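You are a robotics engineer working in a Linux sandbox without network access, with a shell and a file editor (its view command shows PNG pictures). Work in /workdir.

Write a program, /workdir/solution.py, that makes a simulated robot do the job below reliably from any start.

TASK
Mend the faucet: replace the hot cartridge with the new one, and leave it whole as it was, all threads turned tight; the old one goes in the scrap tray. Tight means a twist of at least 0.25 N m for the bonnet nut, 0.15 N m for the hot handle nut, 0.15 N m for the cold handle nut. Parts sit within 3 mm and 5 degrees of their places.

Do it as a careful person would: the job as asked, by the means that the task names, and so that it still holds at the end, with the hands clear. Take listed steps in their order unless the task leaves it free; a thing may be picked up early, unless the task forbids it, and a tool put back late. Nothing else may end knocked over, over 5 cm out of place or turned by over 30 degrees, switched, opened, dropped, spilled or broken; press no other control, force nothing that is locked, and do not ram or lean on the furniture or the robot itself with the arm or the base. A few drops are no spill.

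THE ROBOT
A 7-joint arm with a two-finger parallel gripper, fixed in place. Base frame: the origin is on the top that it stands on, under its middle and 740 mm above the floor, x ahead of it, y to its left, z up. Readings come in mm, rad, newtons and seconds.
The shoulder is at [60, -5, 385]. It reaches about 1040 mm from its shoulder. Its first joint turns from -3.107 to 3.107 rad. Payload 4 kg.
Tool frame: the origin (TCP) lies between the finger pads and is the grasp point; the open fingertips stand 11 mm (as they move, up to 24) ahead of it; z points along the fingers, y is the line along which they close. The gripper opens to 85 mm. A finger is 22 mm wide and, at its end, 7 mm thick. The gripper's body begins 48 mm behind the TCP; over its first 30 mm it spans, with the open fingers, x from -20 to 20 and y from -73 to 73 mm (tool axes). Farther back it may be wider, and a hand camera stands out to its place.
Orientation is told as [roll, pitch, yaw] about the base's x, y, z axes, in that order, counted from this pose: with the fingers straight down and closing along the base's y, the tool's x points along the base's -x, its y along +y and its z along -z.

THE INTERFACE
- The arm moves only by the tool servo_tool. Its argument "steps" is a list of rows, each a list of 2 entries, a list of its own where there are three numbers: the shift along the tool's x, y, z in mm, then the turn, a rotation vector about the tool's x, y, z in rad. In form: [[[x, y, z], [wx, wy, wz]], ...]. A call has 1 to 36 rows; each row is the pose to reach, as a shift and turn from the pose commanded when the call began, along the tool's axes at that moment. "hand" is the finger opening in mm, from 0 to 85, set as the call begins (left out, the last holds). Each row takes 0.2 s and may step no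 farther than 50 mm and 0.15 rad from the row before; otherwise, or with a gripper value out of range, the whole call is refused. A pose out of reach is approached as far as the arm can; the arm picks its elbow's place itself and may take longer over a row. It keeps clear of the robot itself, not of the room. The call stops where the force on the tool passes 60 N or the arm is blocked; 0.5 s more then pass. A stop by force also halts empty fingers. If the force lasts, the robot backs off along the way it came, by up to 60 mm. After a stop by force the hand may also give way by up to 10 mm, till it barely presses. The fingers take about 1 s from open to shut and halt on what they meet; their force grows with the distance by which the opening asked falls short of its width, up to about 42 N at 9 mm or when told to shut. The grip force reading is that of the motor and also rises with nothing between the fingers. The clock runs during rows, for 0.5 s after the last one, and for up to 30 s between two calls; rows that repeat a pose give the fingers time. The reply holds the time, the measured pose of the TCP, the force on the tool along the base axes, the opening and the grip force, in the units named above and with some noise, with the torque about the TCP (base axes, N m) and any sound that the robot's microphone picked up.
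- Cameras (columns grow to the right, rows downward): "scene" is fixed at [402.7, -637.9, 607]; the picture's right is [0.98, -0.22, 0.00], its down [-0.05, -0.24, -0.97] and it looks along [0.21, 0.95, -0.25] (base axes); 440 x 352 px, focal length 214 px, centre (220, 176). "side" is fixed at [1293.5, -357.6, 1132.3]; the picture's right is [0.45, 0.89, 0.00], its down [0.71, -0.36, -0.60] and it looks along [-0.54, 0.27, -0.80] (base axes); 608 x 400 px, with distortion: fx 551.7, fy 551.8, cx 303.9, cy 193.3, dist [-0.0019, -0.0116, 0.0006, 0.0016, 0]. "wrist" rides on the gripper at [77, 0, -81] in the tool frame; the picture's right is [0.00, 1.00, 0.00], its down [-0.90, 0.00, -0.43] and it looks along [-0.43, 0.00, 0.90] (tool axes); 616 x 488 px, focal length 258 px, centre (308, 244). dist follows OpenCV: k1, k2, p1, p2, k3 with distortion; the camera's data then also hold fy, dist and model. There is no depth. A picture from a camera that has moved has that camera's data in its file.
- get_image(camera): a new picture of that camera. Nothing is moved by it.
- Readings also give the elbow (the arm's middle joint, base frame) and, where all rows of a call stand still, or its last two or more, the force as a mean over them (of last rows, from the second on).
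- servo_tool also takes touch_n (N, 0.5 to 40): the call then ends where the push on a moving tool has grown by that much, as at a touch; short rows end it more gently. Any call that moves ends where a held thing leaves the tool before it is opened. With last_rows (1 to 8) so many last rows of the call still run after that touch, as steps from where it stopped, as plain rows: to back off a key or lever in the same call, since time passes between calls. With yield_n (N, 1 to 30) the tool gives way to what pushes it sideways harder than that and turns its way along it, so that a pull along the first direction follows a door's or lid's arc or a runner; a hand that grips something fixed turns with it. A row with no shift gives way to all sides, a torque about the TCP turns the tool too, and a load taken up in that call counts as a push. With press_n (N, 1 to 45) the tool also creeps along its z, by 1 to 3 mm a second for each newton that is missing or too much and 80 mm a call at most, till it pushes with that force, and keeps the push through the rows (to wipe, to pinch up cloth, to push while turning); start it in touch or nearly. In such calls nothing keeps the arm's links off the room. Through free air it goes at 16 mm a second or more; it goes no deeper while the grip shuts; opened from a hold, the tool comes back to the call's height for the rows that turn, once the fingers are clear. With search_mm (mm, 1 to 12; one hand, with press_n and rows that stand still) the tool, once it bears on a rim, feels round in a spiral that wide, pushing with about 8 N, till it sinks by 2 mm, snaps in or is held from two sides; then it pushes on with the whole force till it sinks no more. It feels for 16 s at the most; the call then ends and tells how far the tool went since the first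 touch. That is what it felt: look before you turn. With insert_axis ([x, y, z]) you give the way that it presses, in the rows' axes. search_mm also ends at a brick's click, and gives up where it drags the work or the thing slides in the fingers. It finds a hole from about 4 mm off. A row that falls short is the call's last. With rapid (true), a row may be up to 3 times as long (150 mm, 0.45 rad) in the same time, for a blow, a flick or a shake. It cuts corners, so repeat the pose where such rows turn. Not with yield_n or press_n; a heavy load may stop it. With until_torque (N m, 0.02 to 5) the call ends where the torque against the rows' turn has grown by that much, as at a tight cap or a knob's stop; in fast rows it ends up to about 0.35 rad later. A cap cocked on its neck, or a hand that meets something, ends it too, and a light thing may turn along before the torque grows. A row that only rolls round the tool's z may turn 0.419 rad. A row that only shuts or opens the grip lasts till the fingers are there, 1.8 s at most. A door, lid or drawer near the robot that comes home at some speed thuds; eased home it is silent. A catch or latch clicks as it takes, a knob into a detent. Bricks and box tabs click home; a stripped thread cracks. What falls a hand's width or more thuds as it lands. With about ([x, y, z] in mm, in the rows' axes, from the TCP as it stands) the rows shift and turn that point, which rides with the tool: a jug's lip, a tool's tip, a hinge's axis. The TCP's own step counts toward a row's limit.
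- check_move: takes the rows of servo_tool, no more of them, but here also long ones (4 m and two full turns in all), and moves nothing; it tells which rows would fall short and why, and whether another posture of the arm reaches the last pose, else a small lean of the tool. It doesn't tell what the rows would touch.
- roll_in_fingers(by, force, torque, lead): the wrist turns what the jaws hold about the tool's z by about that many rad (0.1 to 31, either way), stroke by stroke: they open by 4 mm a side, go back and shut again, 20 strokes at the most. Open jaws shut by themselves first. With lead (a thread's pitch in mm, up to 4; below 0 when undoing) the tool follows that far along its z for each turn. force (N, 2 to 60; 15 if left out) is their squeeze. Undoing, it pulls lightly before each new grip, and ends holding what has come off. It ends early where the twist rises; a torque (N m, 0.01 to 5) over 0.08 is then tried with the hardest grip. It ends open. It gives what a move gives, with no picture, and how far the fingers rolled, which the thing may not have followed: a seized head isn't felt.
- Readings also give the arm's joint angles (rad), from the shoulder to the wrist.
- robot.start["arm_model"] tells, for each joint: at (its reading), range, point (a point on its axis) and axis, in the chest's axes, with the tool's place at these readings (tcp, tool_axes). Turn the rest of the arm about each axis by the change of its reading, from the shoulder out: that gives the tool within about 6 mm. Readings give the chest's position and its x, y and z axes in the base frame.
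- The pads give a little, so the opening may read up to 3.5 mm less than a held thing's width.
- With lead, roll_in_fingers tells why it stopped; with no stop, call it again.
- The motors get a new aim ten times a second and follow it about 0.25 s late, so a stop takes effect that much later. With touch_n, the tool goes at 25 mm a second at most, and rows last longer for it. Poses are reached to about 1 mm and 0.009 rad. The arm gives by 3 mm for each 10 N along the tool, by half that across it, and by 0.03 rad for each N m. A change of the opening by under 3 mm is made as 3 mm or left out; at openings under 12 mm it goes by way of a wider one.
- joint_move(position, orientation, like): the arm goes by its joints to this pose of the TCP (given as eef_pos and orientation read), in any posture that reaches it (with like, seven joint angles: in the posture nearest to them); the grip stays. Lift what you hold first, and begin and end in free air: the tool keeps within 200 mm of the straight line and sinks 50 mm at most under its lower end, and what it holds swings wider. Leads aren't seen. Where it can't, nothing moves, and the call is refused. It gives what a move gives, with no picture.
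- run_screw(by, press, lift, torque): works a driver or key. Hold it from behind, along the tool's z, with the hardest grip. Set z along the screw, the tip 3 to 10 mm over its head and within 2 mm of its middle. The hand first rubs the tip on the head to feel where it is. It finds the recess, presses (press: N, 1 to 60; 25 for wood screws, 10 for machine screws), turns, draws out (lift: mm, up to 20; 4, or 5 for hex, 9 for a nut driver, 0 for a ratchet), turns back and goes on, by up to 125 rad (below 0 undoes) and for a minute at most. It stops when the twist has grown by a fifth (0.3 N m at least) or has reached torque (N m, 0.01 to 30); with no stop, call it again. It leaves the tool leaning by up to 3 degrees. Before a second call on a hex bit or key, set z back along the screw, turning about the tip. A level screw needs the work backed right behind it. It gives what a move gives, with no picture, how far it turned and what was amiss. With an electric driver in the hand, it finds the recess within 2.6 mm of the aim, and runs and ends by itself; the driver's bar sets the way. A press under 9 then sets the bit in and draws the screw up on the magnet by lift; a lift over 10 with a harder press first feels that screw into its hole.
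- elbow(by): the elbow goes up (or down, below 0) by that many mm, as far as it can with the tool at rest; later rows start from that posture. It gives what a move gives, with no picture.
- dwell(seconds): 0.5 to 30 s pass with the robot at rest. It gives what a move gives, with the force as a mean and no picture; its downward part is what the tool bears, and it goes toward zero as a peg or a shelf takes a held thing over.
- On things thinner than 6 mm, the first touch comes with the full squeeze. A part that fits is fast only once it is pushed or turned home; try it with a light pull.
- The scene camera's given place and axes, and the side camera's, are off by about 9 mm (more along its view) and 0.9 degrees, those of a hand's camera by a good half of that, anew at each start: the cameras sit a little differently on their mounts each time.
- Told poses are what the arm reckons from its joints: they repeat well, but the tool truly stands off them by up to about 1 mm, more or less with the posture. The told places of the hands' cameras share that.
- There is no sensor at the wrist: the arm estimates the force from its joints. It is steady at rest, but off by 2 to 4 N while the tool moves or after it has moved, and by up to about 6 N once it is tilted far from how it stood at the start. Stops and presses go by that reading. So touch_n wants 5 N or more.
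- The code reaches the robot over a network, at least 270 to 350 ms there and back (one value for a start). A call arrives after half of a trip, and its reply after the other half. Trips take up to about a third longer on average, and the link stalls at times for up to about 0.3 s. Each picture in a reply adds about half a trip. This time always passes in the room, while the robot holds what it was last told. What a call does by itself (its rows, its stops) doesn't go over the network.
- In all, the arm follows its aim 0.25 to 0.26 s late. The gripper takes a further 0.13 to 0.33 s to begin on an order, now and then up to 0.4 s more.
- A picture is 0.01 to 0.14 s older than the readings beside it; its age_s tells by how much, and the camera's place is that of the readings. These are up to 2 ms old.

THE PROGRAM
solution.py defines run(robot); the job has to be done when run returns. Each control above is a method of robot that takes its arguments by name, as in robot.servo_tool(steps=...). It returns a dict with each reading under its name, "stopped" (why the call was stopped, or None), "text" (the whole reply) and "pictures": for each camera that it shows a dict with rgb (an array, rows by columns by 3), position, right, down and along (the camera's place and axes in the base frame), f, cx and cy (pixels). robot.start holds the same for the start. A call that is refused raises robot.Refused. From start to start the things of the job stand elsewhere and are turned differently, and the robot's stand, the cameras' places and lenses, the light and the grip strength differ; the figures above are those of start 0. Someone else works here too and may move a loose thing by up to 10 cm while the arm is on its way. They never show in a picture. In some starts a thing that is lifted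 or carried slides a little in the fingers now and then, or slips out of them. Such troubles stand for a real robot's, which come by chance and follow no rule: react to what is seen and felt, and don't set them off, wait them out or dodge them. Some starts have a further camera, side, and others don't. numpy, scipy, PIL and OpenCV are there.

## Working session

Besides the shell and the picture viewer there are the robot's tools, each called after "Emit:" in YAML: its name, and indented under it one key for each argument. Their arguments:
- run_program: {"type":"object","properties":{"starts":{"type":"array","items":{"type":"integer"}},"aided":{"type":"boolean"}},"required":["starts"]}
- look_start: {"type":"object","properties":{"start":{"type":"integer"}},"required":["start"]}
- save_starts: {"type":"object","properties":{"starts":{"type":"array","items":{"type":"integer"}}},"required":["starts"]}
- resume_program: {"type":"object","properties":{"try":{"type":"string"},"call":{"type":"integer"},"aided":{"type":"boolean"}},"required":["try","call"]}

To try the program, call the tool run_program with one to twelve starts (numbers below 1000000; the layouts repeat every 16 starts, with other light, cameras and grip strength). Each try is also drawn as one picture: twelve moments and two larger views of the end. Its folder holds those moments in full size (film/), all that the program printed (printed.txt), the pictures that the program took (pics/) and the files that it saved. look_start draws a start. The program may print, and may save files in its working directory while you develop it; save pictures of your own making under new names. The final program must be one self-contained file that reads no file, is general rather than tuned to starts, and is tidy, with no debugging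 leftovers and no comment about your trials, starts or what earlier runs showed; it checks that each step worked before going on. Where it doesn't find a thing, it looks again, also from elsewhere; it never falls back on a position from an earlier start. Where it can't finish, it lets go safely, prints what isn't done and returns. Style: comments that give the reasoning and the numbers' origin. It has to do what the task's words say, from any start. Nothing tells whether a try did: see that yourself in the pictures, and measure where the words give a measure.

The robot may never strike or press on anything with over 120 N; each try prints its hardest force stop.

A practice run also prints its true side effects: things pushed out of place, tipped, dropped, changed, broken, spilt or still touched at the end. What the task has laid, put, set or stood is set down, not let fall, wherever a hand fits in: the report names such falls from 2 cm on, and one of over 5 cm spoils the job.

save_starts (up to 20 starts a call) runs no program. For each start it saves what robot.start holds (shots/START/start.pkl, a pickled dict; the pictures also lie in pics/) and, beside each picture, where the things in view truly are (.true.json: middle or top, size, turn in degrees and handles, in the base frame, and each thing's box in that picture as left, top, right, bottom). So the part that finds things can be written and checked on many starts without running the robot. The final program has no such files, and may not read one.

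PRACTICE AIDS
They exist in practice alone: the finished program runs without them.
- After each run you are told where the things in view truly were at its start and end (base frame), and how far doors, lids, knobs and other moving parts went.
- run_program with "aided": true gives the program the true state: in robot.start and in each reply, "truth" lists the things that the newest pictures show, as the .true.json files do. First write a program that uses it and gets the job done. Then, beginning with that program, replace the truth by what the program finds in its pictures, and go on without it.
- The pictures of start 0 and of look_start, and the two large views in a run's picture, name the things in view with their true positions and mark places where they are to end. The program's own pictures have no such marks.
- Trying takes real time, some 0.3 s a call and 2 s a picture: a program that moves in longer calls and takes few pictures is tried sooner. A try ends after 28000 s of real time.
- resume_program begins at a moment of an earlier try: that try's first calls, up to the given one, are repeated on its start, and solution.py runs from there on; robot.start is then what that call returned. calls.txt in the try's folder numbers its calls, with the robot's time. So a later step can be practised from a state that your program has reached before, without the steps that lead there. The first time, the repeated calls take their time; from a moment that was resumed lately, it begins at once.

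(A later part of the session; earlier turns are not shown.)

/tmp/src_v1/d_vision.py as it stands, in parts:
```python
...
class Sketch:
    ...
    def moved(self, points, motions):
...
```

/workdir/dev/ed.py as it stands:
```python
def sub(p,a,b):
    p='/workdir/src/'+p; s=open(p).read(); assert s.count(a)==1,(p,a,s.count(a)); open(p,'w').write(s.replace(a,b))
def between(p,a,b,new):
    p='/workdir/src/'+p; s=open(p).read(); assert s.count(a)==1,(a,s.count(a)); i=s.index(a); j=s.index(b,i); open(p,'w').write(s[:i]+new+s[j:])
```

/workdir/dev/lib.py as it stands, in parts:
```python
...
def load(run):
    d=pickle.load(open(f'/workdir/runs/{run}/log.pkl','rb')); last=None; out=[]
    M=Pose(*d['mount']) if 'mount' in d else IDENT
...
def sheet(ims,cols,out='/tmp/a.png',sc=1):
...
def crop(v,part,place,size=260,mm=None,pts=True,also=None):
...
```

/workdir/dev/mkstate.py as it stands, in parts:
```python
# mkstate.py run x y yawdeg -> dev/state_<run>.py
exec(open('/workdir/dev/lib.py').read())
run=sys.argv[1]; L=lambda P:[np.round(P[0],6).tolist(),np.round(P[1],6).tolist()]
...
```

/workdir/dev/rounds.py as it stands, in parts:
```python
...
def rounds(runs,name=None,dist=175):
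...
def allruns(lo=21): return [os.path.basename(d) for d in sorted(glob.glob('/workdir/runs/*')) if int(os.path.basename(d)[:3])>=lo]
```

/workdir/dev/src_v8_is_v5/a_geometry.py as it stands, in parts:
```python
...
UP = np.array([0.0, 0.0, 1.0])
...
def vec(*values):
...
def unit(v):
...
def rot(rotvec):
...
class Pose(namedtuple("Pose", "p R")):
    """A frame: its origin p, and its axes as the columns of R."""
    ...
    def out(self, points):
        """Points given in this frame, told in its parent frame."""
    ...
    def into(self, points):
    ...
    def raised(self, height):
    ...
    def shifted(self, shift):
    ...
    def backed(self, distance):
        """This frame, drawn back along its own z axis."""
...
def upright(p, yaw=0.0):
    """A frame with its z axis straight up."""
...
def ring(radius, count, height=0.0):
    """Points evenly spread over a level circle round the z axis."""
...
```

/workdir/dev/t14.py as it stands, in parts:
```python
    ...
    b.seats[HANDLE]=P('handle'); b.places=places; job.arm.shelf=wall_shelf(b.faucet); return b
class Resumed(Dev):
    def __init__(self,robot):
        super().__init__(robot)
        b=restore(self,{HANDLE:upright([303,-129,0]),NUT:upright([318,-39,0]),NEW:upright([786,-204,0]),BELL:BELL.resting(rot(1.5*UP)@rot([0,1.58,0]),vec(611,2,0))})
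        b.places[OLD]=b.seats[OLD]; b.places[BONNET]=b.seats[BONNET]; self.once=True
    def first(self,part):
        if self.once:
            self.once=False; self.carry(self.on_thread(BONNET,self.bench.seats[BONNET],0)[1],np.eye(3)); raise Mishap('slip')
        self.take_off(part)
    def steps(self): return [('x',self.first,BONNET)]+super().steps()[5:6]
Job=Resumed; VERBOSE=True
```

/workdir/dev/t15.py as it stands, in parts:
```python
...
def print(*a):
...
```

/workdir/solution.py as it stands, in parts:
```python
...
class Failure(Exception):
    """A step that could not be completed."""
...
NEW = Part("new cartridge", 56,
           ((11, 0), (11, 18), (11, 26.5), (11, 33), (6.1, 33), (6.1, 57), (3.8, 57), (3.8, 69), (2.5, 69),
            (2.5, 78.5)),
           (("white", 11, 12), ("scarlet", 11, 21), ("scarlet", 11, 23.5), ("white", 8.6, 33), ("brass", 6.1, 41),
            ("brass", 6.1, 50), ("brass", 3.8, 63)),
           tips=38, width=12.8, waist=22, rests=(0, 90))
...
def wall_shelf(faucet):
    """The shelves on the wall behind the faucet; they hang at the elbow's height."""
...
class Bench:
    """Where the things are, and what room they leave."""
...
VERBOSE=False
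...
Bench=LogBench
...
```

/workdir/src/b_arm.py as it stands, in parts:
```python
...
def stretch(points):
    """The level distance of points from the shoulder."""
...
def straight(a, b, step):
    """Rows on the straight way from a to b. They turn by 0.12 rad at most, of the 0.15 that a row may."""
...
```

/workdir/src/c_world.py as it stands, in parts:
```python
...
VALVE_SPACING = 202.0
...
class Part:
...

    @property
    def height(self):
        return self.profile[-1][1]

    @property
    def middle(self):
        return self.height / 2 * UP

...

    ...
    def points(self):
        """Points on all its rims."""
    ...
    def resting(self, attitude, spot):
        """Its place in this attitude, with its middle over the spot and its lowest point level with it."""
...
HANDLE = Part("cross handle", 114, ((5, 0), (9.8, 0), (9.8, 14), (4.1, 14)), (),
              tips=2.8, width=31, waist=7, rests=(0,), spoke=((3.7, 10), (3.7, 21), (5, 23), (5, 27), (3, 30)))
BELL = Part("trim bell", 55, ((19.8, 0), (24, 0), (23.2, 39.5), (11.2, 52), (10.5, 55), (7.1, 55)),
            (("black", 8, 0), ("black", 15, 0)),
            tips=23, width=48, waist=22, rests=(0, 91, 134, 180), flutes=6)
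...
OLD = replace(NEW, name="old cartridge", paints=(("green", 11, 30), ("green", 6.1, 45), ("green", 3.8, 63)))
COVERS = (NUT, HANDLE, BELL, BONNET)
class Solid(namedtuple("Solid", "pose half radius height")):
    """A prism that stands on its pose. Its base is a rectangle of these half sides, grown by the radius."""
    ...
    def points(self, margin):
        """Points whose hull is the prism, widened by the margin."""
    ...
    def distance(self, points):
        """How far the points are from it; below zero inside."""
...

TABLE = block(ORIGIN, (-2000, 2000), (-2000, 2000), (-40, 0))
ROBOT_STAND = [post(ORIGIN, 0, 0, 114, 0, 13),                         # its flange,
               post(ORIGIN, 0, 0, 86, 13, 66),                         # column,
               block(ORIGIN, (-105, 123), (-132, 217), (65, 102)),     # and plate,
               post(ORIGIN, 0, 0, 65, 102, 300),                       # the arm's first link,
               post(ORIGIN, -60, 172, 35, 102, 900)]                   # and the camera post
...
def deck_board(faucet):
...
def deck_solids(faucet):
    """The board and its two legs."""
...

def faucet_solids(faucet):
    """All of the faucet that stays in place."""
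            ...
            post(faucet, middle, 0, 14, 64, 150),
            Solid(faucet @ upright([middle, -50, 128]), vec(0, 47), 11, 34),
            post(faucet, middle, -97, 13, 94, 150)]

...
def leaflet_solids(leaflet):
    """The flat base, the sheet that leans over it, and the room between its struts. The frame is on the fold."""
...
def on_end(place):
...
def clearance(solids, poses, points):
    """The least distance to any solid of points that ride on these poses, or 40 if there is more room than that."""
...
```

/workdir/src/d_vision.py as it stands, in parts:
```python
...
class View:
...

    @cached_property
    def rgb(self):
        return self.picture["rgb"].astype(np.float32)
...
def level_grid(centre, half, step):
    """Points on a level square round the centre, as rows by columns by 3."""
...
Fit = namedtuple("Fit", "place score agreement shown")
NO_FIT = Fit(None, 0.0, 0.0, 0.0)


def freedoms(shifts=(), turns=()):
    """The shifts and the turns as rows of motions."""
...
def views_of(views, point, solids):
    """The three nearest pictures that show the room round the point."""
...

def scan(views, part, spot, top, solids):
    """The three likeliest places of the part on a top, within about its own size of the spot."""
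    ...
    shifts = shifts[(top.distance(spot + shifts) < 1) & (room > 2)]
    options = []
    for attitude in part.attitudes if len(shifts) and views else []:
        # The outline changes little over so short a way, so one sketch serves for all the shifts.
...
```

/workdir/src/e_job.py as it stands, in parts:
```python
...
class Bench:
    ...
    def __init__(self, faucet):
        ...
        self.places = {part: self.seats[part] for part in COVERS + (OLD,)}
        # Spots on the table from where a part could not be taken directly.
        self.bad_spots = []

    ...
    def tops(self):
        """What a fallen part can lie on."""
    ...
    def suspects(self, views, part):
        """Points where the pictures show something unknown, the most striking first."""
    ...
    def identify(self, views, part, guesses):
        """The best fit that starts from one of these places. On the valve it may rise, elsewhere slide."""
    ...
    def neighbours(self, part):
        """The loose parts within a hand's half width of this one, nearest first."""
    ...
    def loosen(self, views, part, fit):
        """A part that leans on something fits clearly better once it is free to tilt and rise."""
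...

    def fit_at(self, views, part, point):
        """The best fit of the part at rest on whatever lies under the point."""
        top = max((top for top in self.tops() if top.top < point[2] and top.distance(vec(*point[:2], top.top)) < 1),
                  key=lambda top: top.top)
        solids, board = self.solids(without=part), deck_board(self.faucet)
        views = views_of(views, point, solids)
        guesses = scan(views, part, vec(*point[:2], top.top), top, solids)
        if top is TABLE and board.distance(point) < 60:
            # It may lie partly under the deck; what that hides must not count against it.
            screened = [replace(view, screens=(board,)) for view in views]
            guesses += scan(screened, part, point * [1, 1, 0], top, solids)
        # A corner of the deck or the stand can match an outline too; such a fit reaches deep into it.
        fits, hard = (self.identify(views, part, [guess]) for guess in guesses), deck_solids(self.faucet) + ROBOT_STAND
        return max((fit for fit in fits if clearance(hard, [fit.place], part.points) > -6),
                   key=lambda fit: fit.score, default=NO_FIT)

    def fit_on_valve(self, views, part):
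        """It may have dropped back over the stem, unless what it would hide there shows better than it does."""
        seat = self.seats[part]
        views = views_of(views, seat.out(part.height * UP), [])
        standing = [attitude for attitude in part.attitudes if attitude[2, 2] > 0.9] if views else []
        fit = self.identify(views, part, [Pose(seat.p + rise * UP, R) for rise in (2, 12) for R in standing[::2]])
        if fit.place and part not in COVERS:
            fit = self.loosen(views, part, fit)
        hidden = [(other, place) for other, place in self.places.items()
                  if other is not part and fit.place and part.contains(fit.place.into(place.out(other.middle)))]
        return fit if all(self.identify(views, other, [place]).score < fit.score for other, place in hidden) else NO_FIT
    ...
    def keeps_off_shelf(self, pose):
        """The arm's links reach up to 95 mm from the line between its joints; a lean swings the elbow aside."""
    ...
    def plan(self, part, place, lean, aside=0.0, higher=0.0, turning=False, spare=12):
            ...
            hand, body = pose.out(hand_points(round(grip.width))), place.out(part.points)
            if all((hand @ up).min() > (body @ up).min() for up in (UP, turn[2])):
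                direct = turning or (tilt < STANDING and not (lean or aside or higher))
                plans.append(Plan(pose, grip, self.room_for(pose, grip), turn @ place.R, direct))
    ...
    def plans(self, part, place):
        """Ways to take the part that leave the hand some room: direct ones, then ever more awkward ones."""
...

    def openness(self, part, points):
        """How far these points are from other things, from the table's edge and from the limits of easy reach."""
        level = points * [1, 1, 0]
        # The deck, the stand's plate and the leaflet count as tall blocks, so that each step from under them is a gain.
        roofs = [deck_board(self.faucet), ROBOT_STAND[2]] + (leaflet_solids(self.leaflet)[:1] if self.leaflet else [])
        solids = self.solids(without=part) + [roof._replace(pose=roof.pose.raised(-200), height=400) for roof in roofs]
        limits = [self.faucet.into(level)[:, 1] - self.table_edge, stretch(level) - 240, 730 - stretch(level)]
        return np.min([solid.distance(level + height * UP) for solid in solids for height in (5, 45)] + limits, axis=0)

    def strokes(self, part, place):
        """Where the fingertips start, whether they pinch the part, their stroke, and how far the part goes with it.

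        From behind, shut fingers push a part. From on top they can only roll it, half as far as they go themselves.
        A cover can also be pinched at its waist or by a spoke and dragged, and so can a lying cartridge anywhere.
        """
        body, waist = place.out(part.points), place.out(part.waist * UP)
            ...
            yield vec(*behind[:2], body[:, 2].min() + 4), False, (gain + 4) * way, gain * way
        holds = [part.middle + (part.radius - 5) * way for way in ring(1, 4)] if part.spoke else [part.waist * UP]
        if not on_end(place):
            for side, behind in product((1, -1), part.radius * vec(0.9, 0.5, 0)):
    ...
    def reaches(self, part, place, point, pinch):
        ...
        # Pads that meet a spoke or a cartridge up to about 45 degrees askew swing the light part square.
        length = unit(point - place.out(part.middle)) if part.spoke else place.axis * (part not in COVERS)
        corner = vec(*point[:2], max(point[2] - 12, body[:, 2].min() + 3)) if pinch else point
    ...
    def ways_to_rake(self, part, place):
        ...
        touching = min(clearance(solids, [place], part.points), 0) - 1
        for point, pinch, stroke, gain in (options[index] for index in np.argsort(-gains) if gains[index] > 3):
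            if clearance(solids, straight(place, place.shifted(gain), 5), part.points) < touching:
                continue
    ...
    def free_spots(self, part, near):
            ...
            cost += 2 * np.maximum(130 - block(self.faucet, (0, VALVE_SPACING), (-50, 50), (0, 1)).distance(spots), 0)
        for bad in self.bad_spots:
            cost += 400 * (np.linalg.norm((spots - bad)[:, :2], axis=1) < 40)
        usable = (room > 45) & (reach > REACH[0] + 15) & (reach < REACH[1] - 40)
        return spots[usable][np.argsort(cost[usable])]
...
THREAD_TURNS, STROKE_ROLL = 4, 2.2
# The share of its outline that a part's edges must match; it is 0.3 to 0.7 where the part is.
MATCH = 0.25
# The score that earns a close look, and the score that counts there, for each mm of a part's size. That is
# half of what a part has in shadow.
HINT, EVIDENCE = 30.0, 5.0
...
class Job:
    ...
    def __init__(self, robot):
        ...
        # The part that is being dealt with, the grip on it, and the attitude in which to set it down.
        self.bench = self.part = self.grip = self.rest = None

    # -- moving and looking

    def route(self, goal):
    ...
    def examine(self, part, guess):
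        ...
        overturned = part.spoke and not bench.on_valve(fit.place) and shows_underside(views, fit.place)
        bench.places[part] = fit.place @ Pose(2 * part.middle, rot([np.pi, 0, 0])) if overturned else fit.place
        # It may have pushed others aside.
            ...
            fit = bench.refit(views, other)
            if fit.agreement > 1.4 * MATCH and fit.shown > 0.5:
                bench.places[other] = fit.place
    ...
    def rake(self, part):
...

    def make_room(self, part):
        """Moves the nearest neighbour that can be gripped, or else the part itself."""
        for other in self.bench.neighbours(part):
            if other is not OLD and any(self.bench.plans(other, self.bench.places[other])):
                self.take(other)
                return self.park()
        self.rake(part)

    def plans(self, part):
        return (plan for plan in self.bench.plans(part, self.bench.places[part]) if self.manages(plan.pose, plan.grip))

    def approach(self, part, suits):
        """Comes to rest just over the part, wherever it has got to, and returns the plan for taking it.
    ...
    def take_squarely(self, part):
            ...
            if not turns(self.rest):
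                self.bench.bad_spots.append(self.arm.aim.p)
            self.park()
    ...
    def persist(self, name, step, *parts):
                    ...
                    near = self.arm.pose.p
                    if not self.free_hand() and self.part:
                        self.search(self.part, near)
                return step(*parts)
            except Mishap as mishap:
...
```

View /tmp/a.png

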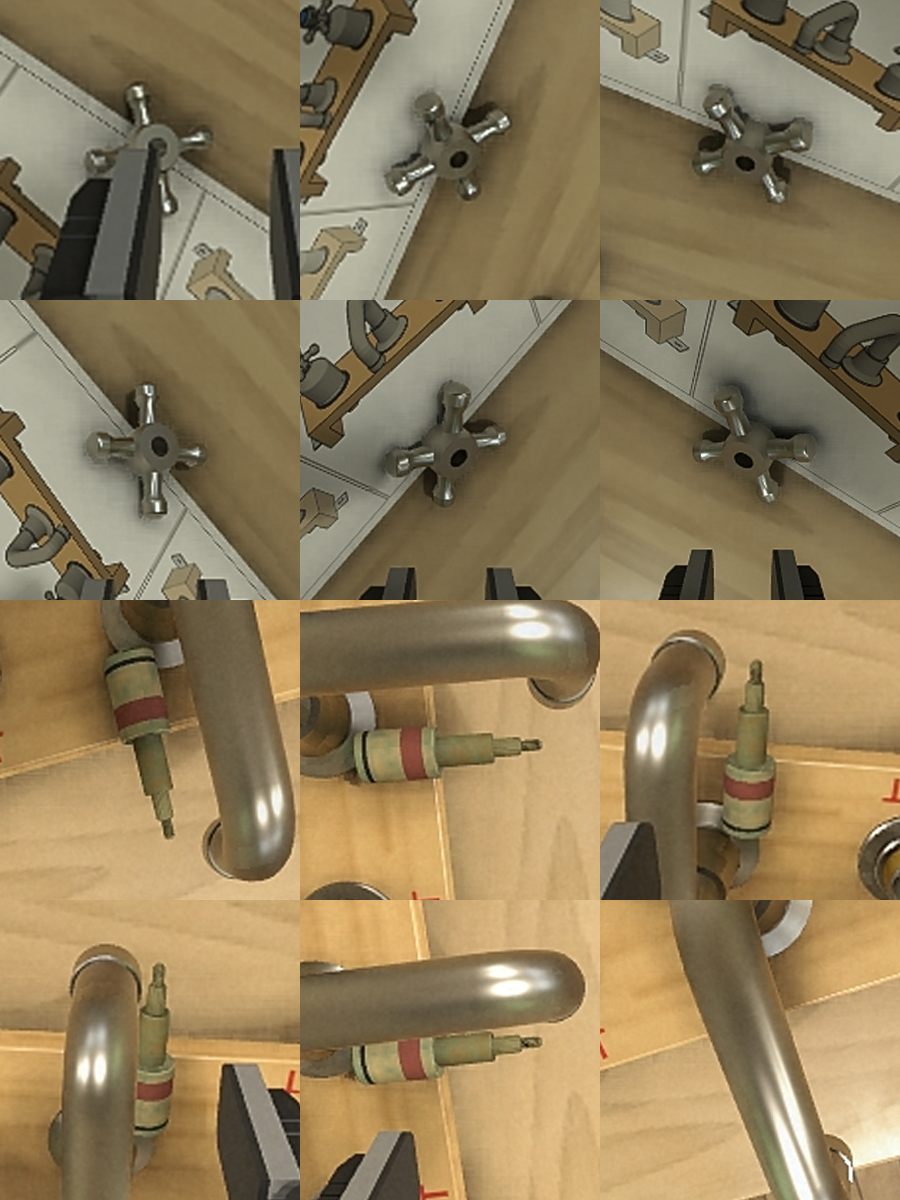

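```bash
cd /workdir && python3 - <<'E'
exec(open('dev/ed.py').read())
sub('c_world.py','''    @cached_property
    def pieces(self):''','''    @property
    def overhang(self):
        """How far its middle can stand out over an edge; its weight is at its waist."""
        return abs(self.height / 2 - self.waist) + 1

    @cached_property
    def pieces(self):''')
between('d_vision.py','def scan(views','    options = []','''def scan(views, part, attitudes, spot, top, solids):
    """The three likeliest places of the part on a top, within about its own size of the spot."""
    shifts = level_grid(np.zeros(3), 12 + 3 * (part.size // 5), 3.0).reshape(-1, 3)
    thickness = min(part.radius, part.height / 2)
    room = np.min([solid.distance(spot + shifts + thickness * UP) for solid in solids], axis=0)
    shifts = shifts[(top.distance(spot + shifts) < part.overhang) & (room > 2)]
''')
sub('d_vision.py','for attitude in part.attitudes if len(shifts)','for attitude in attitudes if len(shifts)')
sub('d_vision.py','''def scan(views''','''def propped(part, spot, solids):
    """The attitudes of a long or wide part that leans on whatever stands next to the spot."""
    ways = ring(1, 24)
    room = np.min([solid.distance(spot + 15 * (ways + UP)) for solid in solids if solid.top > spot[2] + 10], axis=0)
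    hinge = np.cross(UP, unit(room @ ways + 1e-9))
    tilts = (0.45, 0.9) if part.size > 25 and room.min() < part.size else ()
    return [rot(tilt * hinge) @ attitude for tilt in tilts for attitude in part.attitudes]


def scan(views''')
between('e_job.py','    def fit_at(self','    def fit_on_valve','''    def fit_at(self, views, part, point):
        """The best fit of the part at rest on whatever lies under the point."""
        def best(guesses):
            # A corner of the deck or the stand can match an outline too; such a fit reaches deep into it.
            fits = (self.identify(views, part, [guess]) for guess in guesses)
            return max((fit for fit in fits if clearance(hard, [fit.place], part.points) > -6),
                       key=lambda fit: fit.score, default=NO_FIT)

        top = max((top for top in self.tops()
                   if top.top < point[2] and top.distance(vec(*point[:2], top.top)) < part.overhang),
                  key=lambda top: top.top)
        spot, solids = vec(*point[:2], top.top), self.solids(without=part)
        board, hard = deck_board(self.faucet), deck_solids(self.faucet) + ROBOT_STAND
        views = views_of(views, point, solids)
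        guesses = scan(views, part, part.attitudes, spot, top, solids)
        if top is TABLE and board.distance(point) < 60:
            # It may lie partly under the deck; what that hides must not count against it.
            screened = [replace(view, screens=(board,)) for view in views]
            guesses += scan(screened, part, part.attitudes, spot, top, solids)
        fit = best(guesses + [part.turned_over(guess) for guess in guesses[:part.cup]])
        if fit.agreement > CLEAR_MATCH:
            return fit
        leaning = best(scan(views, part, propped(part, spot, solids), spot, top, solids))
        return leaning if leaning.score > 1.15 * fit.score else fit

''')
sub('c_world.py','''    @cached_property
    def attitudes(self):''','''    def turned_over(self, place):
        return place @ Pose(2 * self.middle, rot([np.pi, 0, 0]))

    @cached_property
    def attitudes(self):''')
sub('e_job.py','fit.place @ Pose(2 * part.middle, rot([np.pi, 0, 0])) if overturned','part.turned_over(fit.place) if overturned')
sub('e_job.py','''# The share of its outline that a part's edges must match; it is 0.3 to 0.7 where the part is.
MATCH = 0.25
''','')
sub('d_vision.py','''NO_FIT = Fit(None, 0.0, 0.0, 0.0)
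''','''NO_FIT = Fit(None, 0.0, 0.0, 0.0)
# The share that has to be matched, and the share that leaves no doubt. It is 0.3 to 0.7 where the part is.
MATCH, CLEAR_MATCH = 0.25, 0.35
''')
sub('e_job.py','fit.agreement > 1.4 * MATCH','fit.agreement > CLEAR_MATCH')
E
cat > /tmp/q.py <<'E'
exec(open('/workdir/dev/rounds.py').read())
import time
for run,name,lo in (('063_start202','cross handle',490),('063_start204','old cartridge',215),('063_start200','old cartridge',0)):
  for dist in (290,175):
    for run,n,part,b,views,pt,t in rounds([run],name,dist):
        if n<lo or not t: continue
        t0=time.time()
        if dist==290:
            fits=[b.fit_at(views,part,p) for p in b.suspects(views,part)[:5]]; fits=sorted(fits,key=lambda f:-f.score)[:2]
        else:
            f=b.fit_at(views,part,pt); fits=[f,b.loosen(views,part,f)] if f.place else []
        print(run,n,dist,t['tilt'],[(round(f.score),round(float(f.agreement),2),round(np.degrees(f.place.tilt)),round(np.linalg.norm(f.place.out(part.middle)-t['centre']))) for f in fits if f.place],round(time.time()-t0,1))
E
python3 /tmp/q.py
```

```text
063_start202 498 290 48 [(167, 0.4, 52, 1), (5, 0.17, 52, 252)] 4.5
063_start202 504 290 48 [(201, 0.46, 52, 1), (21, 0.22, 0, 298)] 4.1
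063_start202 516 290 48 [(99, 0.35, 0, 13), (10, 0.18, 26, 245)] 3.5
063_start202 523 290 48 [(132, 0.42, 52, 2), (30, 0.39, 0, 297)] 3.2
063_start202 529 290 0 [(12, 0.22, 0, 193), (6, 0.2, 0, 378)] 3.5
063_start202 535 290 0 [(111, 0.48, 52, 309), (12, 0.2, 0, 462)] 5.0
063_start202 510 175 48 [(177, 0.39, 52, 1), (177, 0.39, 52, 1)] 1.8
063_start204 243 290 90 [(227, 0.4, 90, 2), (104, 0.35, 136, 135)] 19.9
063_start204 261 290 90 [(119, 0.45, 90, 2), (63, 0.39, 141, 98)] 15.2
063_start204 267 290 90 [(156, 0.39, 90, 3), (105, 0.62, 142, 121)] 15.3
063_start204 273 290 90 [(69, 0.6, 90, 1), (32, 0.29, 134, 79)] 7.9
063_start204 279 290 90 [(114, 0.55, 90, 2), (51, 0.43, 0, 188)] 7.5
063_start204 291 290 90 [(141, 0.36, 90, 2), (49, 0.33, 90, 347)] 14.1
063_start204 215 175 90 [(178, 0.45, 90, 2), (178, 0.45, 90, 2)] 2.0
063_start204 221 175 90 [(173, 0.44, 90, 3), (173, 0.44, 90, 3)] 2.0
063_start204 237 175 90 [(17, 0.21, 90, 54), (17, 0.21, 90, 54)] 7.0
063_start204 249 175 90 [(228, 0.47, 90, 2), (296, 0.57, 96, 2)] 2.0
063_start204 255 175 90 [(0, 0.2, 113, 86), (0, 0.2, 113, 86)] 4.1
063_start204 285 175 90 [(-41, 0.16, 90, 178), (-41, 0.16, 90, 178)] 4.1
063_start200 213 290 90 [(268, 0.5, 90, 1), (40, 0.31, 90, 625)] 10.5
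063_start200 219 175 90 [(181, 0.35, 90, 1), (181, 0.35, 90, 1)] 2.0
063_start200 225 175 90 [(176, 0.34, 90, 1), (176, 0.34, 90, 1)] 2.0
063_start200 276 175 90 [(220, 0.34, 90, 1), (220, 0.34, 90, 1)] 2.1
063_start200 282 175 90 [(227, 0.34, 90, 1), (227, 0.34, 90, 1)] 2.1
```

```bash
cd /workdir && cat > /tmp/q.py <<'E'
exec(open('/workdir/dev/rounds.py').read())
ims=[]
for run,n,part,b,views,pt,t in rounds(['063_start204'],'old cartridge',290):
    if n not in (243,261,267): continue
    fits=[b.fit_at(views,part,p) for p in b.suspects(views,part)[:5]]; f=sorted(fits,key=lambda f:-f.score)[1]
    print(n,f[1:],np.round(b.faucet.into(f.place.out(part.middle))),clearance(b.solids(without=part),[f.place],part.points))
    ims+=[crop(v,part,f.place,260) for v in views]
sheet(ims,3)
E
python3 /tmp/q.py
```

```text
243 (np.float64(104.46254040367765), np.float64(0.3549640505072731), np.float64(0.844944124129842)) [38. 68. 83.] 24.758182458726484
261 (np.float64(62.832949467583504), np.float64(0.39280126337602894), np.float64(0.40792241868454304)) [15.  9. 85.] -3.7203556551973644
267 (np.float64(105.40453329549256), np.float64(0.6205318605288273), np.float64(1.0000000000000002)) [20. 44. 85.] 10.496905700641939
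```

View /tmp/a.png

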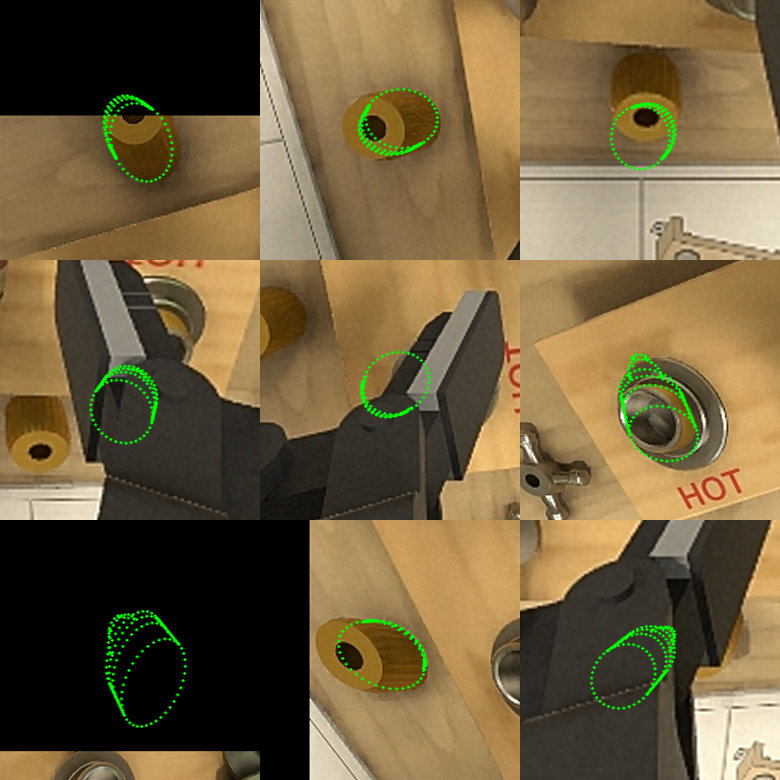

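```bash
cd /workdir && python3 - <<'E'
exec(open('dev/ed.py').read())
sub('d_vision.py','''    """The attitudes of a long or wide part that leans on whatever stands next to the spot."""''','''    """The attitudes of a long or wide part that leans, its weight low, on whatever stands next to the spot."""''')
sub('d_vision.py','''    return [rot(tilt * hinge) @ attitude for tilt in tilts for attitude in part.attitudes]
''','''    attitudes = (rot(tilt * hinge) @ attitude for tilt in tilts for attitude in part.attitudes)
    return [attitude for attitude in attitudes if part.resting(attitude, np.zeros(3)).out(part.waist * UP)[2] < 36]
''')
sub('e_job.py','''        return leaning if leaning.score > 1.15 * fit.score else fit
''','''        better = leaning.score > 1.15 * max(fit.score, 0)
        return leaning if better and abs(clearance(solids, [leaning.place], part.points)) < 8 else fit
''')
E
cat > /tmp/fp.py <<'E'
exec(open('/workdir/dev/rounds.py').read())
import random
from multiprocessing import Pool
def work(run):
    out=[]; random.seed(run); k=0
    for run,n,own,b,views,pt,t in rounds([run]):
        k+=1
        if k>4: break
        for part in (HANDLE,BELL,OLD):
            if part is own: continue
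            if t: b.places[own]=b.fit_at(views,own,pt).place or upright(pt)
            real=b.places.pop(part,None)
            S=[p for p in b.suspects(views,part) if np.linalg.norm(p-pt)<130 and (real is None or np.linalg.norm(p-real.p)>70)][:1]
            for p in S:
                f=b.fit_at(views,part,p)
                if f.score<HINT: out.append(None); continue
                g=b.loosen(views,part,f)
                ok=g.score>=EVIDENCE*min(part.size,28)*np.clip(g.shown/.7,.5,1) and g.agreement>=MATCH
                out.append((run,n,part.name,round(np.degrees(f.place.tilt)),round(g.score),round(float(g.agreement),2),round(float(g.shown),2),np.round(b.faucet.into(g.place.out(part.middle))).tolist()) if ok else None)
            if real: b.places[part]=real
    return out
with Pool(2) as P: R=sum(P.map(work,allruns(55),1),[])
print(len(R))
for r in R:
    if r: print(r)
E
time python3 /tmp/fp.py
```

```text
162
('057_start5001', 79, 'old cartridge', 90, 279, 0.49, 0.91, [-233.0, 46.0, 11.0])
('057_start5004', 59, 'old cartridge', 90, 220, 0.45, 0.86, [-247.0, -100.0, 11.0])
('057_start5004', 65, 'old cartridge', 90, 248, 0.47, 0.87, [-247.0, -100.0, 11.0])
real	7m22.896s
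user	13m57.741s
sys	0m2.128s
```

```bash
cd /workdir && python3 - <<'E'
exec(open('dev/ed.py').read())
between('e_job.py','    def openness(self','    def strokes(self','''    def openness(self, part, points):
        """How far these points are from other things, from an edge to fall over and from the limits of easy reach."""
        board = deck_board(self.faucet)
        on_deck = points[0, 2] > board.top
        spots = points * [1, 1, 0] + on_deck * board.top * UP
        # Whatever overhangs counts as a tall block, so that each step from under it is a gain.
        roofs = [ROBOT_STAND[2], spout_run(self.faucet)] + [board] * (not on_deck)
        roofs += leaflet_solids(self.leaflet)[:1] if self.leaflet else []
        solids = [solid for solid in self.solids(without=part) if solid.top > spots[0, 2] + 4]
        solids += [towering(roof) for roof in roofs]
        limits = [self.faucet.into(spots)[:, 1] - self.table_edge, stretch(spots) - 240, 730 - stretch(spots)]
        limits += [-10 * (towering(board).distance(spots) + 12)] * int(on_deck)
        return np.min([solid.distance(spots + height * UP) for solid in solids for height in (5, 45)] + limits, axis=0)

''')
sub('c_world.py','''TABLE = block''','''def towering(solid):
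    """An upright solid, drawn out to far under the table and over all that lies on it."""
    return solid._replace(pose=solid.pose.raised(-400), height=800)


TABLE = block''')
sub('c_world.py','''def faucet_solids(faucet):''','''def spout_run(faucet):
    return Solid(faucet @ upright([VALVE_SPACING / 2, -50, 128]), vec(0, 47), 11, 34)


def faucet_solids(faucet):''')
sub('c_world.py','''            Solid(faucet @ upright([middle, -50, 128]), vec(0, 47), 11, 34),
''','''            spout_run(faucet),
''')
sub('e_job.py','''        # Spots on the table from where a part could not be taken directly.
''','''        # Where not to park a part, as (point, radius): it could not be taken directly there, or was in the way.
''')
sub('e_job.py','''        for bad in self.bad_spots:
            cost += 400 * (np.linalg.norm((spots - bad)[:, :2], axis=1) < 40)
''','''        for point, radius in self.bad_spots:
            cost += 600 * (np.linalg.norm((spots - point)[:, :2], axis=1) < radius)
''')
sub('e_job.py','self.bench.bad_spots.append(self.arm.aim.p)','self.bench.bad_spots.append((self.arm.aim.p, 40))')
between('e_job.py','    def make_room(self','    def plans(self, part):','''    def make_room(self, part):
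        """Moves the nearest neighbour that can be gripped, unless it has been moved for this before; else the part."""
        bench = self.bench
        for other in bench.neighbours(part):
            if other is not OLD and (other, part) not in self.moved and any(bench.plans(other, bench.places[other])):
                self.moved.add((other, part))
                bench.bad_spots.append((bench.places[part].out(part.middle), 150))
                self.take(other)
                return self.park()
        self.rake(part)

''')
sub('e_job.py','''        self.bench = self.part = self.grip = self.rest = None
''','''        self.bench = self.part = self.grip = self.rest = None
        # Pairs of parts of which the first has been moved out of the second one's way.
        self.moved = set()
''')
sub('e_job.py','''            if all((hand @ up).min() > (body @ up).min() for up in (UP, turn[2])):
''','''            # The spokes of a propped handle may stand too steeply for level pads.
            fits = not part.spoke or on_end(place) or abs(R[:, 1] @ place.R[:, :2]).max() > 0.9
            if fits and all((hand @ up).min() > (body @ up).min() for up in (UP, turn[2])):
''')
sub('e_job.py','''                    if not self.free_hand() and self.part:
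                        self.search(self.part, near)
''','''                    if self.free_hand():
                        # It may have been taken the wrong way up, which only a close look tells.
                        self.relocate(self.part)
                    elif self.part:
                        self.search(self.part, near)
''')
E
cat > /tmp/q.py <<'E'
exec(open('/workdir/dev/rounds.py').read())
import time
for run,name,N in (('063_start202','cross handle',510),('063_start204','old cartridge',221),('063_start204','old cartridge',249),('063_start201','bonnet nut',469),('063_start202','old cartridge',268),('063_start202','old cartridge',295)):
    for run,n,part,b,views,pt,t in rounds([run],name):
        if n!=N: continue
        f=b.loosen(views,part,b.fit_at(views,part,pt)); b.places[part]=pl=f.place; F=b.faucet; t0=time.time()
        p=next(b.plans(part,pl),None)
        print(run,n,name,np.round(F.into(pl.out(part.middle))),np.round(F.R.T@pl.axis,2),'plan',p and (round(p.room),np.round(F.R.T@p.pose.axis,2)),[o.name for o in b.neighbours(part)])
        for pose,stroke,gain,op in islice(b.ways_to_rake(part,pl),2):
            print('   rake',np.round(F.R.T@gain),op,'tips',np.round(pl.into(pose.out([0,0,24]))),'z',np.round(F.R.T@pose.axis,2),'y',np.round(F.R.T@pose.R[:,1],2),round(time.time()-t0,1))
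        break
E
python3 /tmp/q.py; python3 dev/tail.py 063_start202 269 278 "hot cartridge" | cut -c1-220;  python3 dev/tail.py 063_start202 300 308 "hot cartridge" | cut -c1-220
```

```text
063_start202 510 cross handle [ 56. 257.  20.] [-0.05 -0.78  0.62] plan None []
063_start204 221 old cartridge [ 86. -37.  64.] [ 0.48 -0.88  0.  ] plan None []
   rake [-22. -12.   0.] 61 tips [ 2.  5. 10.] z [ 0.51 -0.24 -0.83] y [-0.43 -0.9   0.  ] 1.7
   rake [-25.   0.   0.] 61 tips [ 2.  5. 10.] z [ 0.51 -0.24 -0.83] y [-0.43 -0.9   0.  ] 2.0
063_start204 249 old cartridge [ 81. -59.  61.] [-0.02 -0.99 -0.1 ] plan None []
   rake [-22.  13.   0.] 38 tips [-3.  5. 68.] z [ 0.43  0.58 -0.7 ] y [ 0.8 -0.6  0. ] 2.2
   rake [-43.  25.   0.] 38 tips [-3.  5. 68.] z [ 0.43  0.58 -0.7 ] y [ 0.8 -0.6  0. ] 2.2
063_start201 469 bonnet nut [-6. 75. 19.] [-0.71  0.7   0.  ] plan None ['cross handle']
   rake [ 6. 24.  0.] 54 tips [8. 8. 7.] z [-0.05 -0.39 -0.92] y [-0.99  0.12  0.  ] 1.7
   rake [-7. 24.  0.] 54 tips [8. 8. 7.] z [-0.05 -0.39 -0.92] y [-0.99  0.12  0.  ] 1.7
063_start202 268 old cartridge [-102.  -87.   11.] [-0.56 -0.83  0.  ] plan None []
   rake [ 87. -50.   0.] 83 tips [ 2. -7. 69.] z [-0.12  0.55 -0.83] y [-0.98 -0.22  0.  ] 0.3
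   rake [ 87. -50.   0.] 31 tips [ 2. -1. 61.] z [-0.02  0.56 -0.83] y [-1.   -0.03  0.  ] 0.3
063_start202 295 old cartridge [-100.  -77.   11.] [-0.58 -0.82  0.  ] plan None []
   rake [ 87. -50.   0.] 39 tips [ 2. -5. 68.] z [-0.    0.56 -0.83] y [-1.   -0.01  0.  ] 0.2
   rake [ 87. -50.   0.] 33 tips [ 2. -1. 61.] z [-0.05  0.56 -0.83] y [-1.   -0.08  0.  ] 0.3
269 pic  ([198.0, -96.0, 11.0], 90, -34.0)
270 609.8 rigged/grip 1 {'hand': 83.0} [277.5, -110.5, 105.9] F [-1.1, -1.2, -0.7] Tz -0.09 o 82.9 ([198.0, -96.0, 11.0], 90, -34.0)  
271 613.6 rigged/travel 15  [182.2, -153.0, 62.0] F [0.0, 0.6, -1.2] Tz 0.04 o 82.9 ([198.0, -96.0, 11.0], 90, -34.0)  
272 614.8 rigged/line 2  [182.1, -150.7, 58.3] F [-1.3, -1.7, -1.5] Tz 0.03 o 82.9 ([198.0, -96.0, 11.0], 90, -34.0)  
273 619.6 rigged/feel 20 {'touch_n': 8} [177.5, -131.3, 28.5] F [-0.1, -1.6, -1.2] Tz -0.08 o 82.9 ([198.0, -96.0, 11.0], 90, -34.0)  
274 622.3 rigged/grip 1 {'hand': 0.0} [177.7, -131.6, 28.2] F [-0.8, -0.8, -1.0] Tz -0.12 o 0.0 ([198.0, -88.0, 10.0], 96, -36.0)  
275 623.3 rigged/feel 22 {'touch_n': 20} [185.3, -135.6, 28.3] F [-2.7, -0.4, -0.7] Tz -0.24 o 0.0 ([200.0, -87.0, 10.0], 93, -32.0) stopped in row 3: the held thing left the tool; the commanded pose is now the measured 
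276 625.7 rigged/grip 1 {'hand': 83.0} [185.6, -135.8, 28.2] F [-2.7, -0.3, -0.8] Tz -0.26 o 83.2 ([199.0, -86.0, 11.0], 90, -35.0)  
277 627.7 rigged/line 6  [190.1, -157.7, 61.2] F [-1.6, 0.4, -3.0] Tz -0.23 o 83.2 ([199.0, -86.0, 11.0], 90, -35.0)  
278 631.6 rigged/travel 15  [293.3, -125.2, 96.6] F [-1.0, -0.4, -1.1] Tz -0.24 o 83.2 ([199.0, -86.0, 11.0], 90, -35.0)  
300 690.1 rigged/travel 7  [188.5, -141.1, 62.6] F [-1.1, -0.2, -1.4] Tz -0.18 o 33.3 ([199.0, -86.0, 11.0], 90, -35.0)  
301 691.3 rigged/line 2  [188.5, -138.7, 58.8] F [-1.2, -0.8, -0.5] Tz -0.1 o 33.3 ([199.0, -86.0, 11.0], 90, -35.0)  
302 696.1 rigged/feel 20 {'touch_n': 8} [186.8, -117.9, 27.5] F [-1.9, -2.5, -1.4] Tz -0.16 o 33.3 ([199.0, -86.0, 11.0], 90, -35.0)  
303 697.9 rigged/grip 1 {'hand': 0.0} [186.5, -118.5, 28.3] F [-2.7, -0.2, 1.0] Tz -0.23 o 3.5 ([184.0, -77.0, 10.0], 102, 4.0)  
304 699.4 rigged/feel 22 {'touch_n': 20} [190.9, -121.6, 30.4] F [-1.3, -0.7, 2.5] Tz -0.15 o 0.0 ([189.0, -79.0, 10.0], 102, -1.0) stopped in row 3: the force on the tool changed by as much as was asked; the commanded p
305 700.9 rigged/grip 1 {'hand': 33.0} [191.4, -120.6, 27.4] F [-1.5, -0.4, -1.1] Tz -0.06 o 32.8 ([168.0, -80.0, 11.0], 90, -146.0)  
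306 702.9 rigged/line 6  [192.4, -143.4, 60.6] F [-1.1, 0.3, -2.0] Tz -0.19 o 32.8 ([168.0, -80.0, 11.0], 90, -146.0)  
307 704.1 rigged/line 2  [193.3, -144.3, 63.1] F [-1.9, -0.4, -2.0] Tz -0.26 o 32.8 ([168.0, -80.0, 11.0], 90, -146.0)  
308 707.5 rigged/travel 13  [291.2, -122.7, 125.3] F [-0.3, 0.2, -0.7] Tz -0.27 o 32.8 ([168.0, -80.0, 11.0], 90, -146.0)  
```

```bash
cd /workdir && cat > /tmp/q.py <<'E'
exec(open('/workdir/dev/rounds.py').read())
for run,n,part,b,views,pt,t in rounds(['063_start202'],'cross handle'):
        if n!=510: continue
        f=b.loosen(views,part,b.fit_at(views,part,pt)); b.places[part]=pl=f.place; F=b.faucet
        print(pl.p,stretch(pl.p),b.leaflet.into(pl.p),F.into([0,0,0]),F.into(b.leaflet.p),np.degrees(b.leaflet.yaw-F.yaw))
        opts=list(b.strokes(part,pl)); w=pl.out([part.waist*UP])
        g=b.openness(part,w+[x[-1] for x in opts])-b.openness(part,w); print(b.openness(part,w),g.max())
        seen=set()
        for o in opts:
            if tuple(o[0]) in seen or not o[1]: continue
            seen.add(tuple(o[0])); R=list(b.reaches(part,pl,o[0],o[1]))
            print(np.round(o[0]),len(R),sum(b.keeps_off_shelf(p.backed(40).raised(60)) for p,_ in R),sum(b.keeps_off_shelf(p) for p,_ in R))
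        sol=b.solids(without=part); print(clearance(sol,[pl],part.points))
        for o,x in list(zip(opts,g))[-48:]:
            if x>3: print(np.round(F.R.T@o[-1]),round(x),round(clearance(sol,straight(pl,pl.shifted(o[-1]),5),part.points),1))
E
python3 /tmp/q.py
```

```text
[355.31503216 252.02381056  15.375537  ] 388.2357135872509 [35.29382068  3.46478196 15.375537  ] [-298.62174053   10.10162158    0.        ] [ 21. 260.   0.] -1.4323944878270731
[1.22716261] 83.51299881165845
[373. 257.  34.] 0 0 0
[337. 258.  33.] 0 0 0
[337. 236.   5.] 0 0 0
[373. 235.   6.] 0 0 0
0.11127828660427319
[-9. -5.  0.] 5 2.4
[-22. -13.   0.] 12 2.4
[-43. -25.   0.] 25 2.2
[-87. -50.   0.] 21 -0.6
[-5. -9.  0.] 8 2.7
[-12. -22.   0.] 20 3.9
[-25. -43.   0.] 41 3.9
[-50. -87.   0.] 6 -5.5
[  0. -10.   0.] 9 3.0
[  0. -25.   0.] 23 3.7
[  0. -50.   0.] 48 4.1
[   0. -100.    0.] 57 4.2
[ 5. -9.  0.] 7 2.6
[ 13. -22.   0.] 20 3.2
[ 25. -43.   0.] 41 3.8
[ 50. -87.   0.] 84 3.8
[ 9. -5.  0.] 4 2.2
[ 22. -12.   0.] 11 2.2
[ 43. -25.   0.] 22 2.2
[ 87. -50.   0.] 46 2.1
```

```bash
cd /workdir && python3 - <<'E'
exec(open('dev/ed.py').read())
sub('e_job.py','''        holds = [part.middle + (part.radius - 5) * way for way in ring(1, 4)] if part.spoke else [part.waist * UP]
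''','''        holds = [part.waist * UP] + list(ring(part.radius - 5, 4, part.waist)) * bool(part.spoke)
''')
sub('e_job.py','''length = unit(point - place.out(part.middle)) if part.spoke else place.axis * (part not in COVERS)''','''length = (point - place.out(part.middle)) / 25 if part.spoke else place.axis * (part not in COVERS)''')
sub('e_job.py','''        for point, pinch, stroke, gain in (options[index] for index in np.argsort(-gains) if gains[index] > 3):
''','''        for index in np.argsort(-gains, kind="stable")[:np.sum(gains > 3)]:
            point, pinch, stroke, gain = options[index]
''')
E
cat > /tmp/q.py <<'E'
exec(open('/workdir/dev/rounds.py').read())
import time
for run,name,N in (('063_start202','cross handle',510),('063_start202','old cartridge',268),('063_start202','old cartridge',295)):
    for run,n,part,b,views,pt,t in rounds([run],name):
        if n!=N: continue
        f=b.loosen(views,part,b.fit_at(views,part,pt)); b.places[part]=pl=f.place; F=b.faucet; t0=time.time()
        p=next(b.plans(part,pl),None)
        print(run,n,name,np.round(F.into(pl.out(part.middle))),np.round(F.R.T@pl.axis,2),'plan',p and (round(p.room),np.round(F.R.T@p.pose.axis,2)),[o.name for o in b.neighbours(part)])
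        for pose,stroke,gain,op in islice(b.ways_to_rake(part,pl),2):
            print('   rake',np.round(F.R.T@gain),op,'tips',np.round(pl.into(pose.out([0,0,24]))),'z',np.round(F.R.T@pose.axis,2),'y',np.round(F.R.T@pose.R[:,1],2),round(time.time()-t0,1))
        break
E
python3 /tmp/q.py; cat dev/mk.sh; grep -n "" runs/063_start202/calls.txt | sed -n '486,494p' | cut -c1-150
```

```text
063_start202 510 cross handle [ 56. 257.  20.] [-0.05 -0.78  0.62] plan None []
   rake [-25. -43.   0.] 57 tips [-3. -2.  4.] z [ 0.06  0.71 -0.7 ] y [ 1.   -0.09  0.  ] 1.8
   rake [-43. -25.   0.] 57 tips [-3. -2.  4.] z [ 0.06  0.71 -0.7 ] y [ 1.   -0.09  0.  ] 2.8
063_start202 268 old cartridge [-102.  -87.   11.] [-0.56 -0.83  0.  ] plan None []
   rake [ 87. -50.   0.] 51 tips [ 4. -6. 14.] z [-0.    0.39 -0.92] y [-1.   -0.01  0.  ] 0.2
   rake [ 87. -50.   0.] 34 tips [ 2. -2. -6.] z [ 0.22  0.52 -0.83] y [-0.92  0.39  0.  ] 0.3
063_start202 295 old cartridge [-100.  -77.   11.] [-0.58 -0.82  0.  ] plan None []
   rake [ 87. -50.   0.] 53 tips [ 2. -6. 15.] z [-0.04  0.56 -0.83] y [-1.   -0.07  0.  ] 0.2
   rake [ 87. -50.   0.] 55 tips [ 4. -5. 36.] z [ 0.03  0.39 -0.92] y [-1.    0.07  0.  ] 0.4
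#!/bin/sh
cd /workdir && cat src/*.py dev/log.py dev/dev.py dev/$1.py > solution.py && python3 -m py_compile solution.py && echo built $1
486:486 1137.9 s servo_tool
487:487 1139.5 s servo_tool
488:488 1140.9 s servo_tool
489:489 1142.7 s servo_tool
490:490 1145.5 s dwell
491:491 1147.1 s servo_tool
492:492 1149.1 s servo_tool
493:493 1152.3 s servo_tool
494:494 1152.7 s get_image
```

```bash
cd /workdir && cat > dev/mkresume.py <<'E'
# mkresume.py RUN CALL FIRSTSTEP NSTEPS [nosearch] -> dev/t16.py, solution.py
exec(open('/workdir/dev/lib.py').read())
run,call,first,count=sys.argv[1],*map(int,sys.argv[2:5]); L=lambda P:[np.round(P[0],6).tolist(),np.round(P[1],9).tolist()]
d=pickle.load(open(f'/workdir/runs/{run}/log.pkl','rb')); S={k:L(d[k]) for k in ('faucet','mount','tray','leaflet','handle')}; S['edge']=float(d['edge'])
e=next(e for e in d['log'] if e['n']>call and e.get('places')); S['places']={k:L(v) for k,v in e['places'].items()}
open('/workdir/dev/t16.py','w').write('STATE='+repr(S)+f'''
class Resumed(Dev):
    def __init__(self,robot):
        super().__init__(robot)
        P=lambda x:Pose(*map(np.array,x)); parts={{p.name:p for p in COVERS+(OLD,NEW)}}
        self.mount_error=P(STATE['mount']); b=self.bench=Bench(P(STATE['faucet'])); b.tray=P(STATE['tray']); b.leaflet=P(STATE['leaflet']); b.table_edge=STATE['edge']
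        b.seats[HANDLE]=P(STATE['handle']); b.places={{parts[k]:P(v) for k,v in STATE['places'].items()}}; self.arm.shelf=wall_shelf(b.faucet)
    def find_in(self,views,part,tried):
        if super().find_in(views,part,tried): return True
        self.budget=getattr(self,'budget',9)-1
        if self.budget<=0: raise Failure('search budget')
        return False
    def steps(self):
        s=super().steps()[{first}:{first+count}]
        return [('x',lambda part:self.search(part,self.arm.pose.p),s[0][2])]*{int(len(sys.argv)<6)}+s
Job=Resumed; VERBOSE=True
''')
os.system('sh /workdir/dev/mk.sh t16'); print(list(S['places']))
E
python3 dev/mkresume.py 063_start202 492 9 1
```

```text
built t16
['handle nut', 'old cartridge', 'new cartridge', 'bonnet nut', 'trim bell']
```

Emit:
resume_program:
  try: "063_start202"
  call: 492
  aided: true

```text
start 202: the program ran to its end; ended at 1269 s after 50 calls; force stops 0; side effects: none; picture: runs/064_start202/film.png
truly, at the start (base frame, mm): new cartridge middle [583.0, -102.0, 40.0], turned -109.0 degrees; trim bell middle [299.0, -10.0, 83.0], turned 0.0 degrees; cross handle middle [299.0, -10.0, 121.0], turned 0.0 degrees; trim bell middle [501.0, -10.0, 83.0], turned 0.0 degrees; cross handle middle [501.0, -10.0, 121.0], turned 0.0 degrees; hot handle nut middle [299.0, -10.0, 135.0], turned 0.0 degrees; cold handle nut middle [501.0, -10.0, 135.0], turned 0.0 degrees; scrap tray inside top [684.0, 165.0, 4.0], turned 36.0 degrees; leaflet middle [323.0, 346.0, 133.0], turned -2.0 degrees
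truly, at the end (base frame, mm): new cartridge middle [299.0, -10.0, 95.0], turned -110.0 degrees; trim bell middle [299.0, -10.0, 83.0], turned 0.0 degrees; cross handle middle [299.0, -10.0, 121.0], turned 92.0 degrees; trim bell middle [501.0, -10.0, 83.0], turned 0.0 degrees; cross handle middle [501.0, -10.0, 121.0], turned 0.0 degrees; hot handle nut middle [288.0, 168.0, 7.0], turned 13.0 degrees; cold handle nut middle [501.0, -10.0, 135.0], turned 0.0 degrees; hot cartridge middle [687.0, 165.0, 15.0], turned -131.0 degrees; scrap tray inside top [684.0, 165.0, 4.0], turned 36.0 degrees; leaflet middle [323.0, 347.0, 133.0], turned -2.0 degrees
  12 examine cross handle off [-0.0, -0.0, -1.0] t 48 vs 52 0.38 164
  18 examine cross handle off [-0.0, -0.0, -1.0] t 48 vs 52 0.36 151
  18 make room cross handle [56.0, 257.0, 20.0]
  27 rake cross handle 48 want 50 gain 36 of 40
  33 examine cross handle off [-0.0, -0.0, 0.0] t 0 vs 0 0.56 358
  36 track cross handle off [0.0, -0.0, 0.0] t 0 vs 0 0.43 shown 1.00
  43 in hand cross handle off [0.0, 0.0, -0.0] t 0 vs 0 moved -0.1 0.50
The faucet is mended.
calls 50 cpu 15
```

```bash
cd /workdir && python3 dev/mkresume.py 063_start204 203 5 1
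```

```text
built t16
['new cartridge', 'handle nut', 'cross handle', 'trim bell', 'bonnet nut']
```

Emit:
resume_program:
  try: "063_start204"
  call: 203
  aided: true

```text
start 204: the program ran to its end; ended at 662 s after 70 calls; force stops 0; side effects: none; picture: runs/065_start204/film.png
truly, at the start (base frame, mm): new cartridge middle [807.0, 15.0, 40.0], turned -129.0 degrees; trim bell middle [449.0, 40.0, 83.0], turned 0.0 degrees; cross handle middle [449.0, 40.0, 121.0], turned 0.0 degrees; trim bell middle [651.0, 40.0, 83.0], turned 0.0 degrees; cross handle middle [651.0, 40.0, 121.0], turned 0.0 degrees; hot handle nut middle [449.0, 40.0, 135.0], turned 0.0 degrees; cold handle nut middle [651.0, 40.0, 135.0], turned 0.0 degrees; scrap tray inside top [872.0, 134.0, 4.0], turned -25.0 degrees; leaflet middle [472.0, 316.0, 133.0], turned 5.0 degrees
truly, at the end (base frame, mm): new cartridge middle [807.0, 15.0, 40.0], turned -129.0 degrees; trim bell middle [319.0, 149.0, 23.0], turned -108.0 degrees; cross handle middle [319.0, 36.0, 7.0], turned -15.0 degrees; trim bell middle [651.0, 40.0, 83.0], turned 0.0 degrees; cross handle middle [651.0, 40.0, 121.0], turned 0.0 degrees; bonnet nut middle [483.0, 157.0, 15.0], turned -2.0 degrees; hot handle nut middle [304.0, 114.0, 7.0], turned 1.0 degrees; cold handle nut middle [651.0, 40.0, 135.0], turned 0.0 degrees; hot cartridge middle [876.0, 135.0, 15.0], turned -110.0 degrees; scrap tray inside top [872.0, 134.0, 4.0], turned -25.0 degrees; scrap tray middle [872.0, 134.0, 14.0], turned -25.0 degrees
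  12 examine old cartridge off [-0.0, 2.0, -1.0] t 90 vs 90 0.45 177
  18 examine old cartridge off [-0.0, 2.0, -1.0] t 90 vs 90 0.47 189
  18 make room old cartridge [86.0, -37.0, 64.0]
  28 rake old cartridge 90 want 25 gain 3 of 5
  34 examine old cartridge off [-0.0, 1.0, -1.0] t 90 vs 90 0.38 123
  34 make room old cartridge [84.0, -40.0, 64.0]
  43 rake old cartridge 90 want 25 gain 11 of 20
  49 examine old cartridge off [-1.0, 0.0, -1.0] t 90 vs 90 0.38 159
  68 track old cartridge off [-2.0, 1.0, -0.0] t 90 vs 90 0.54 shown 1.00
The faucet is mended.
calls 70 cpu 31
```

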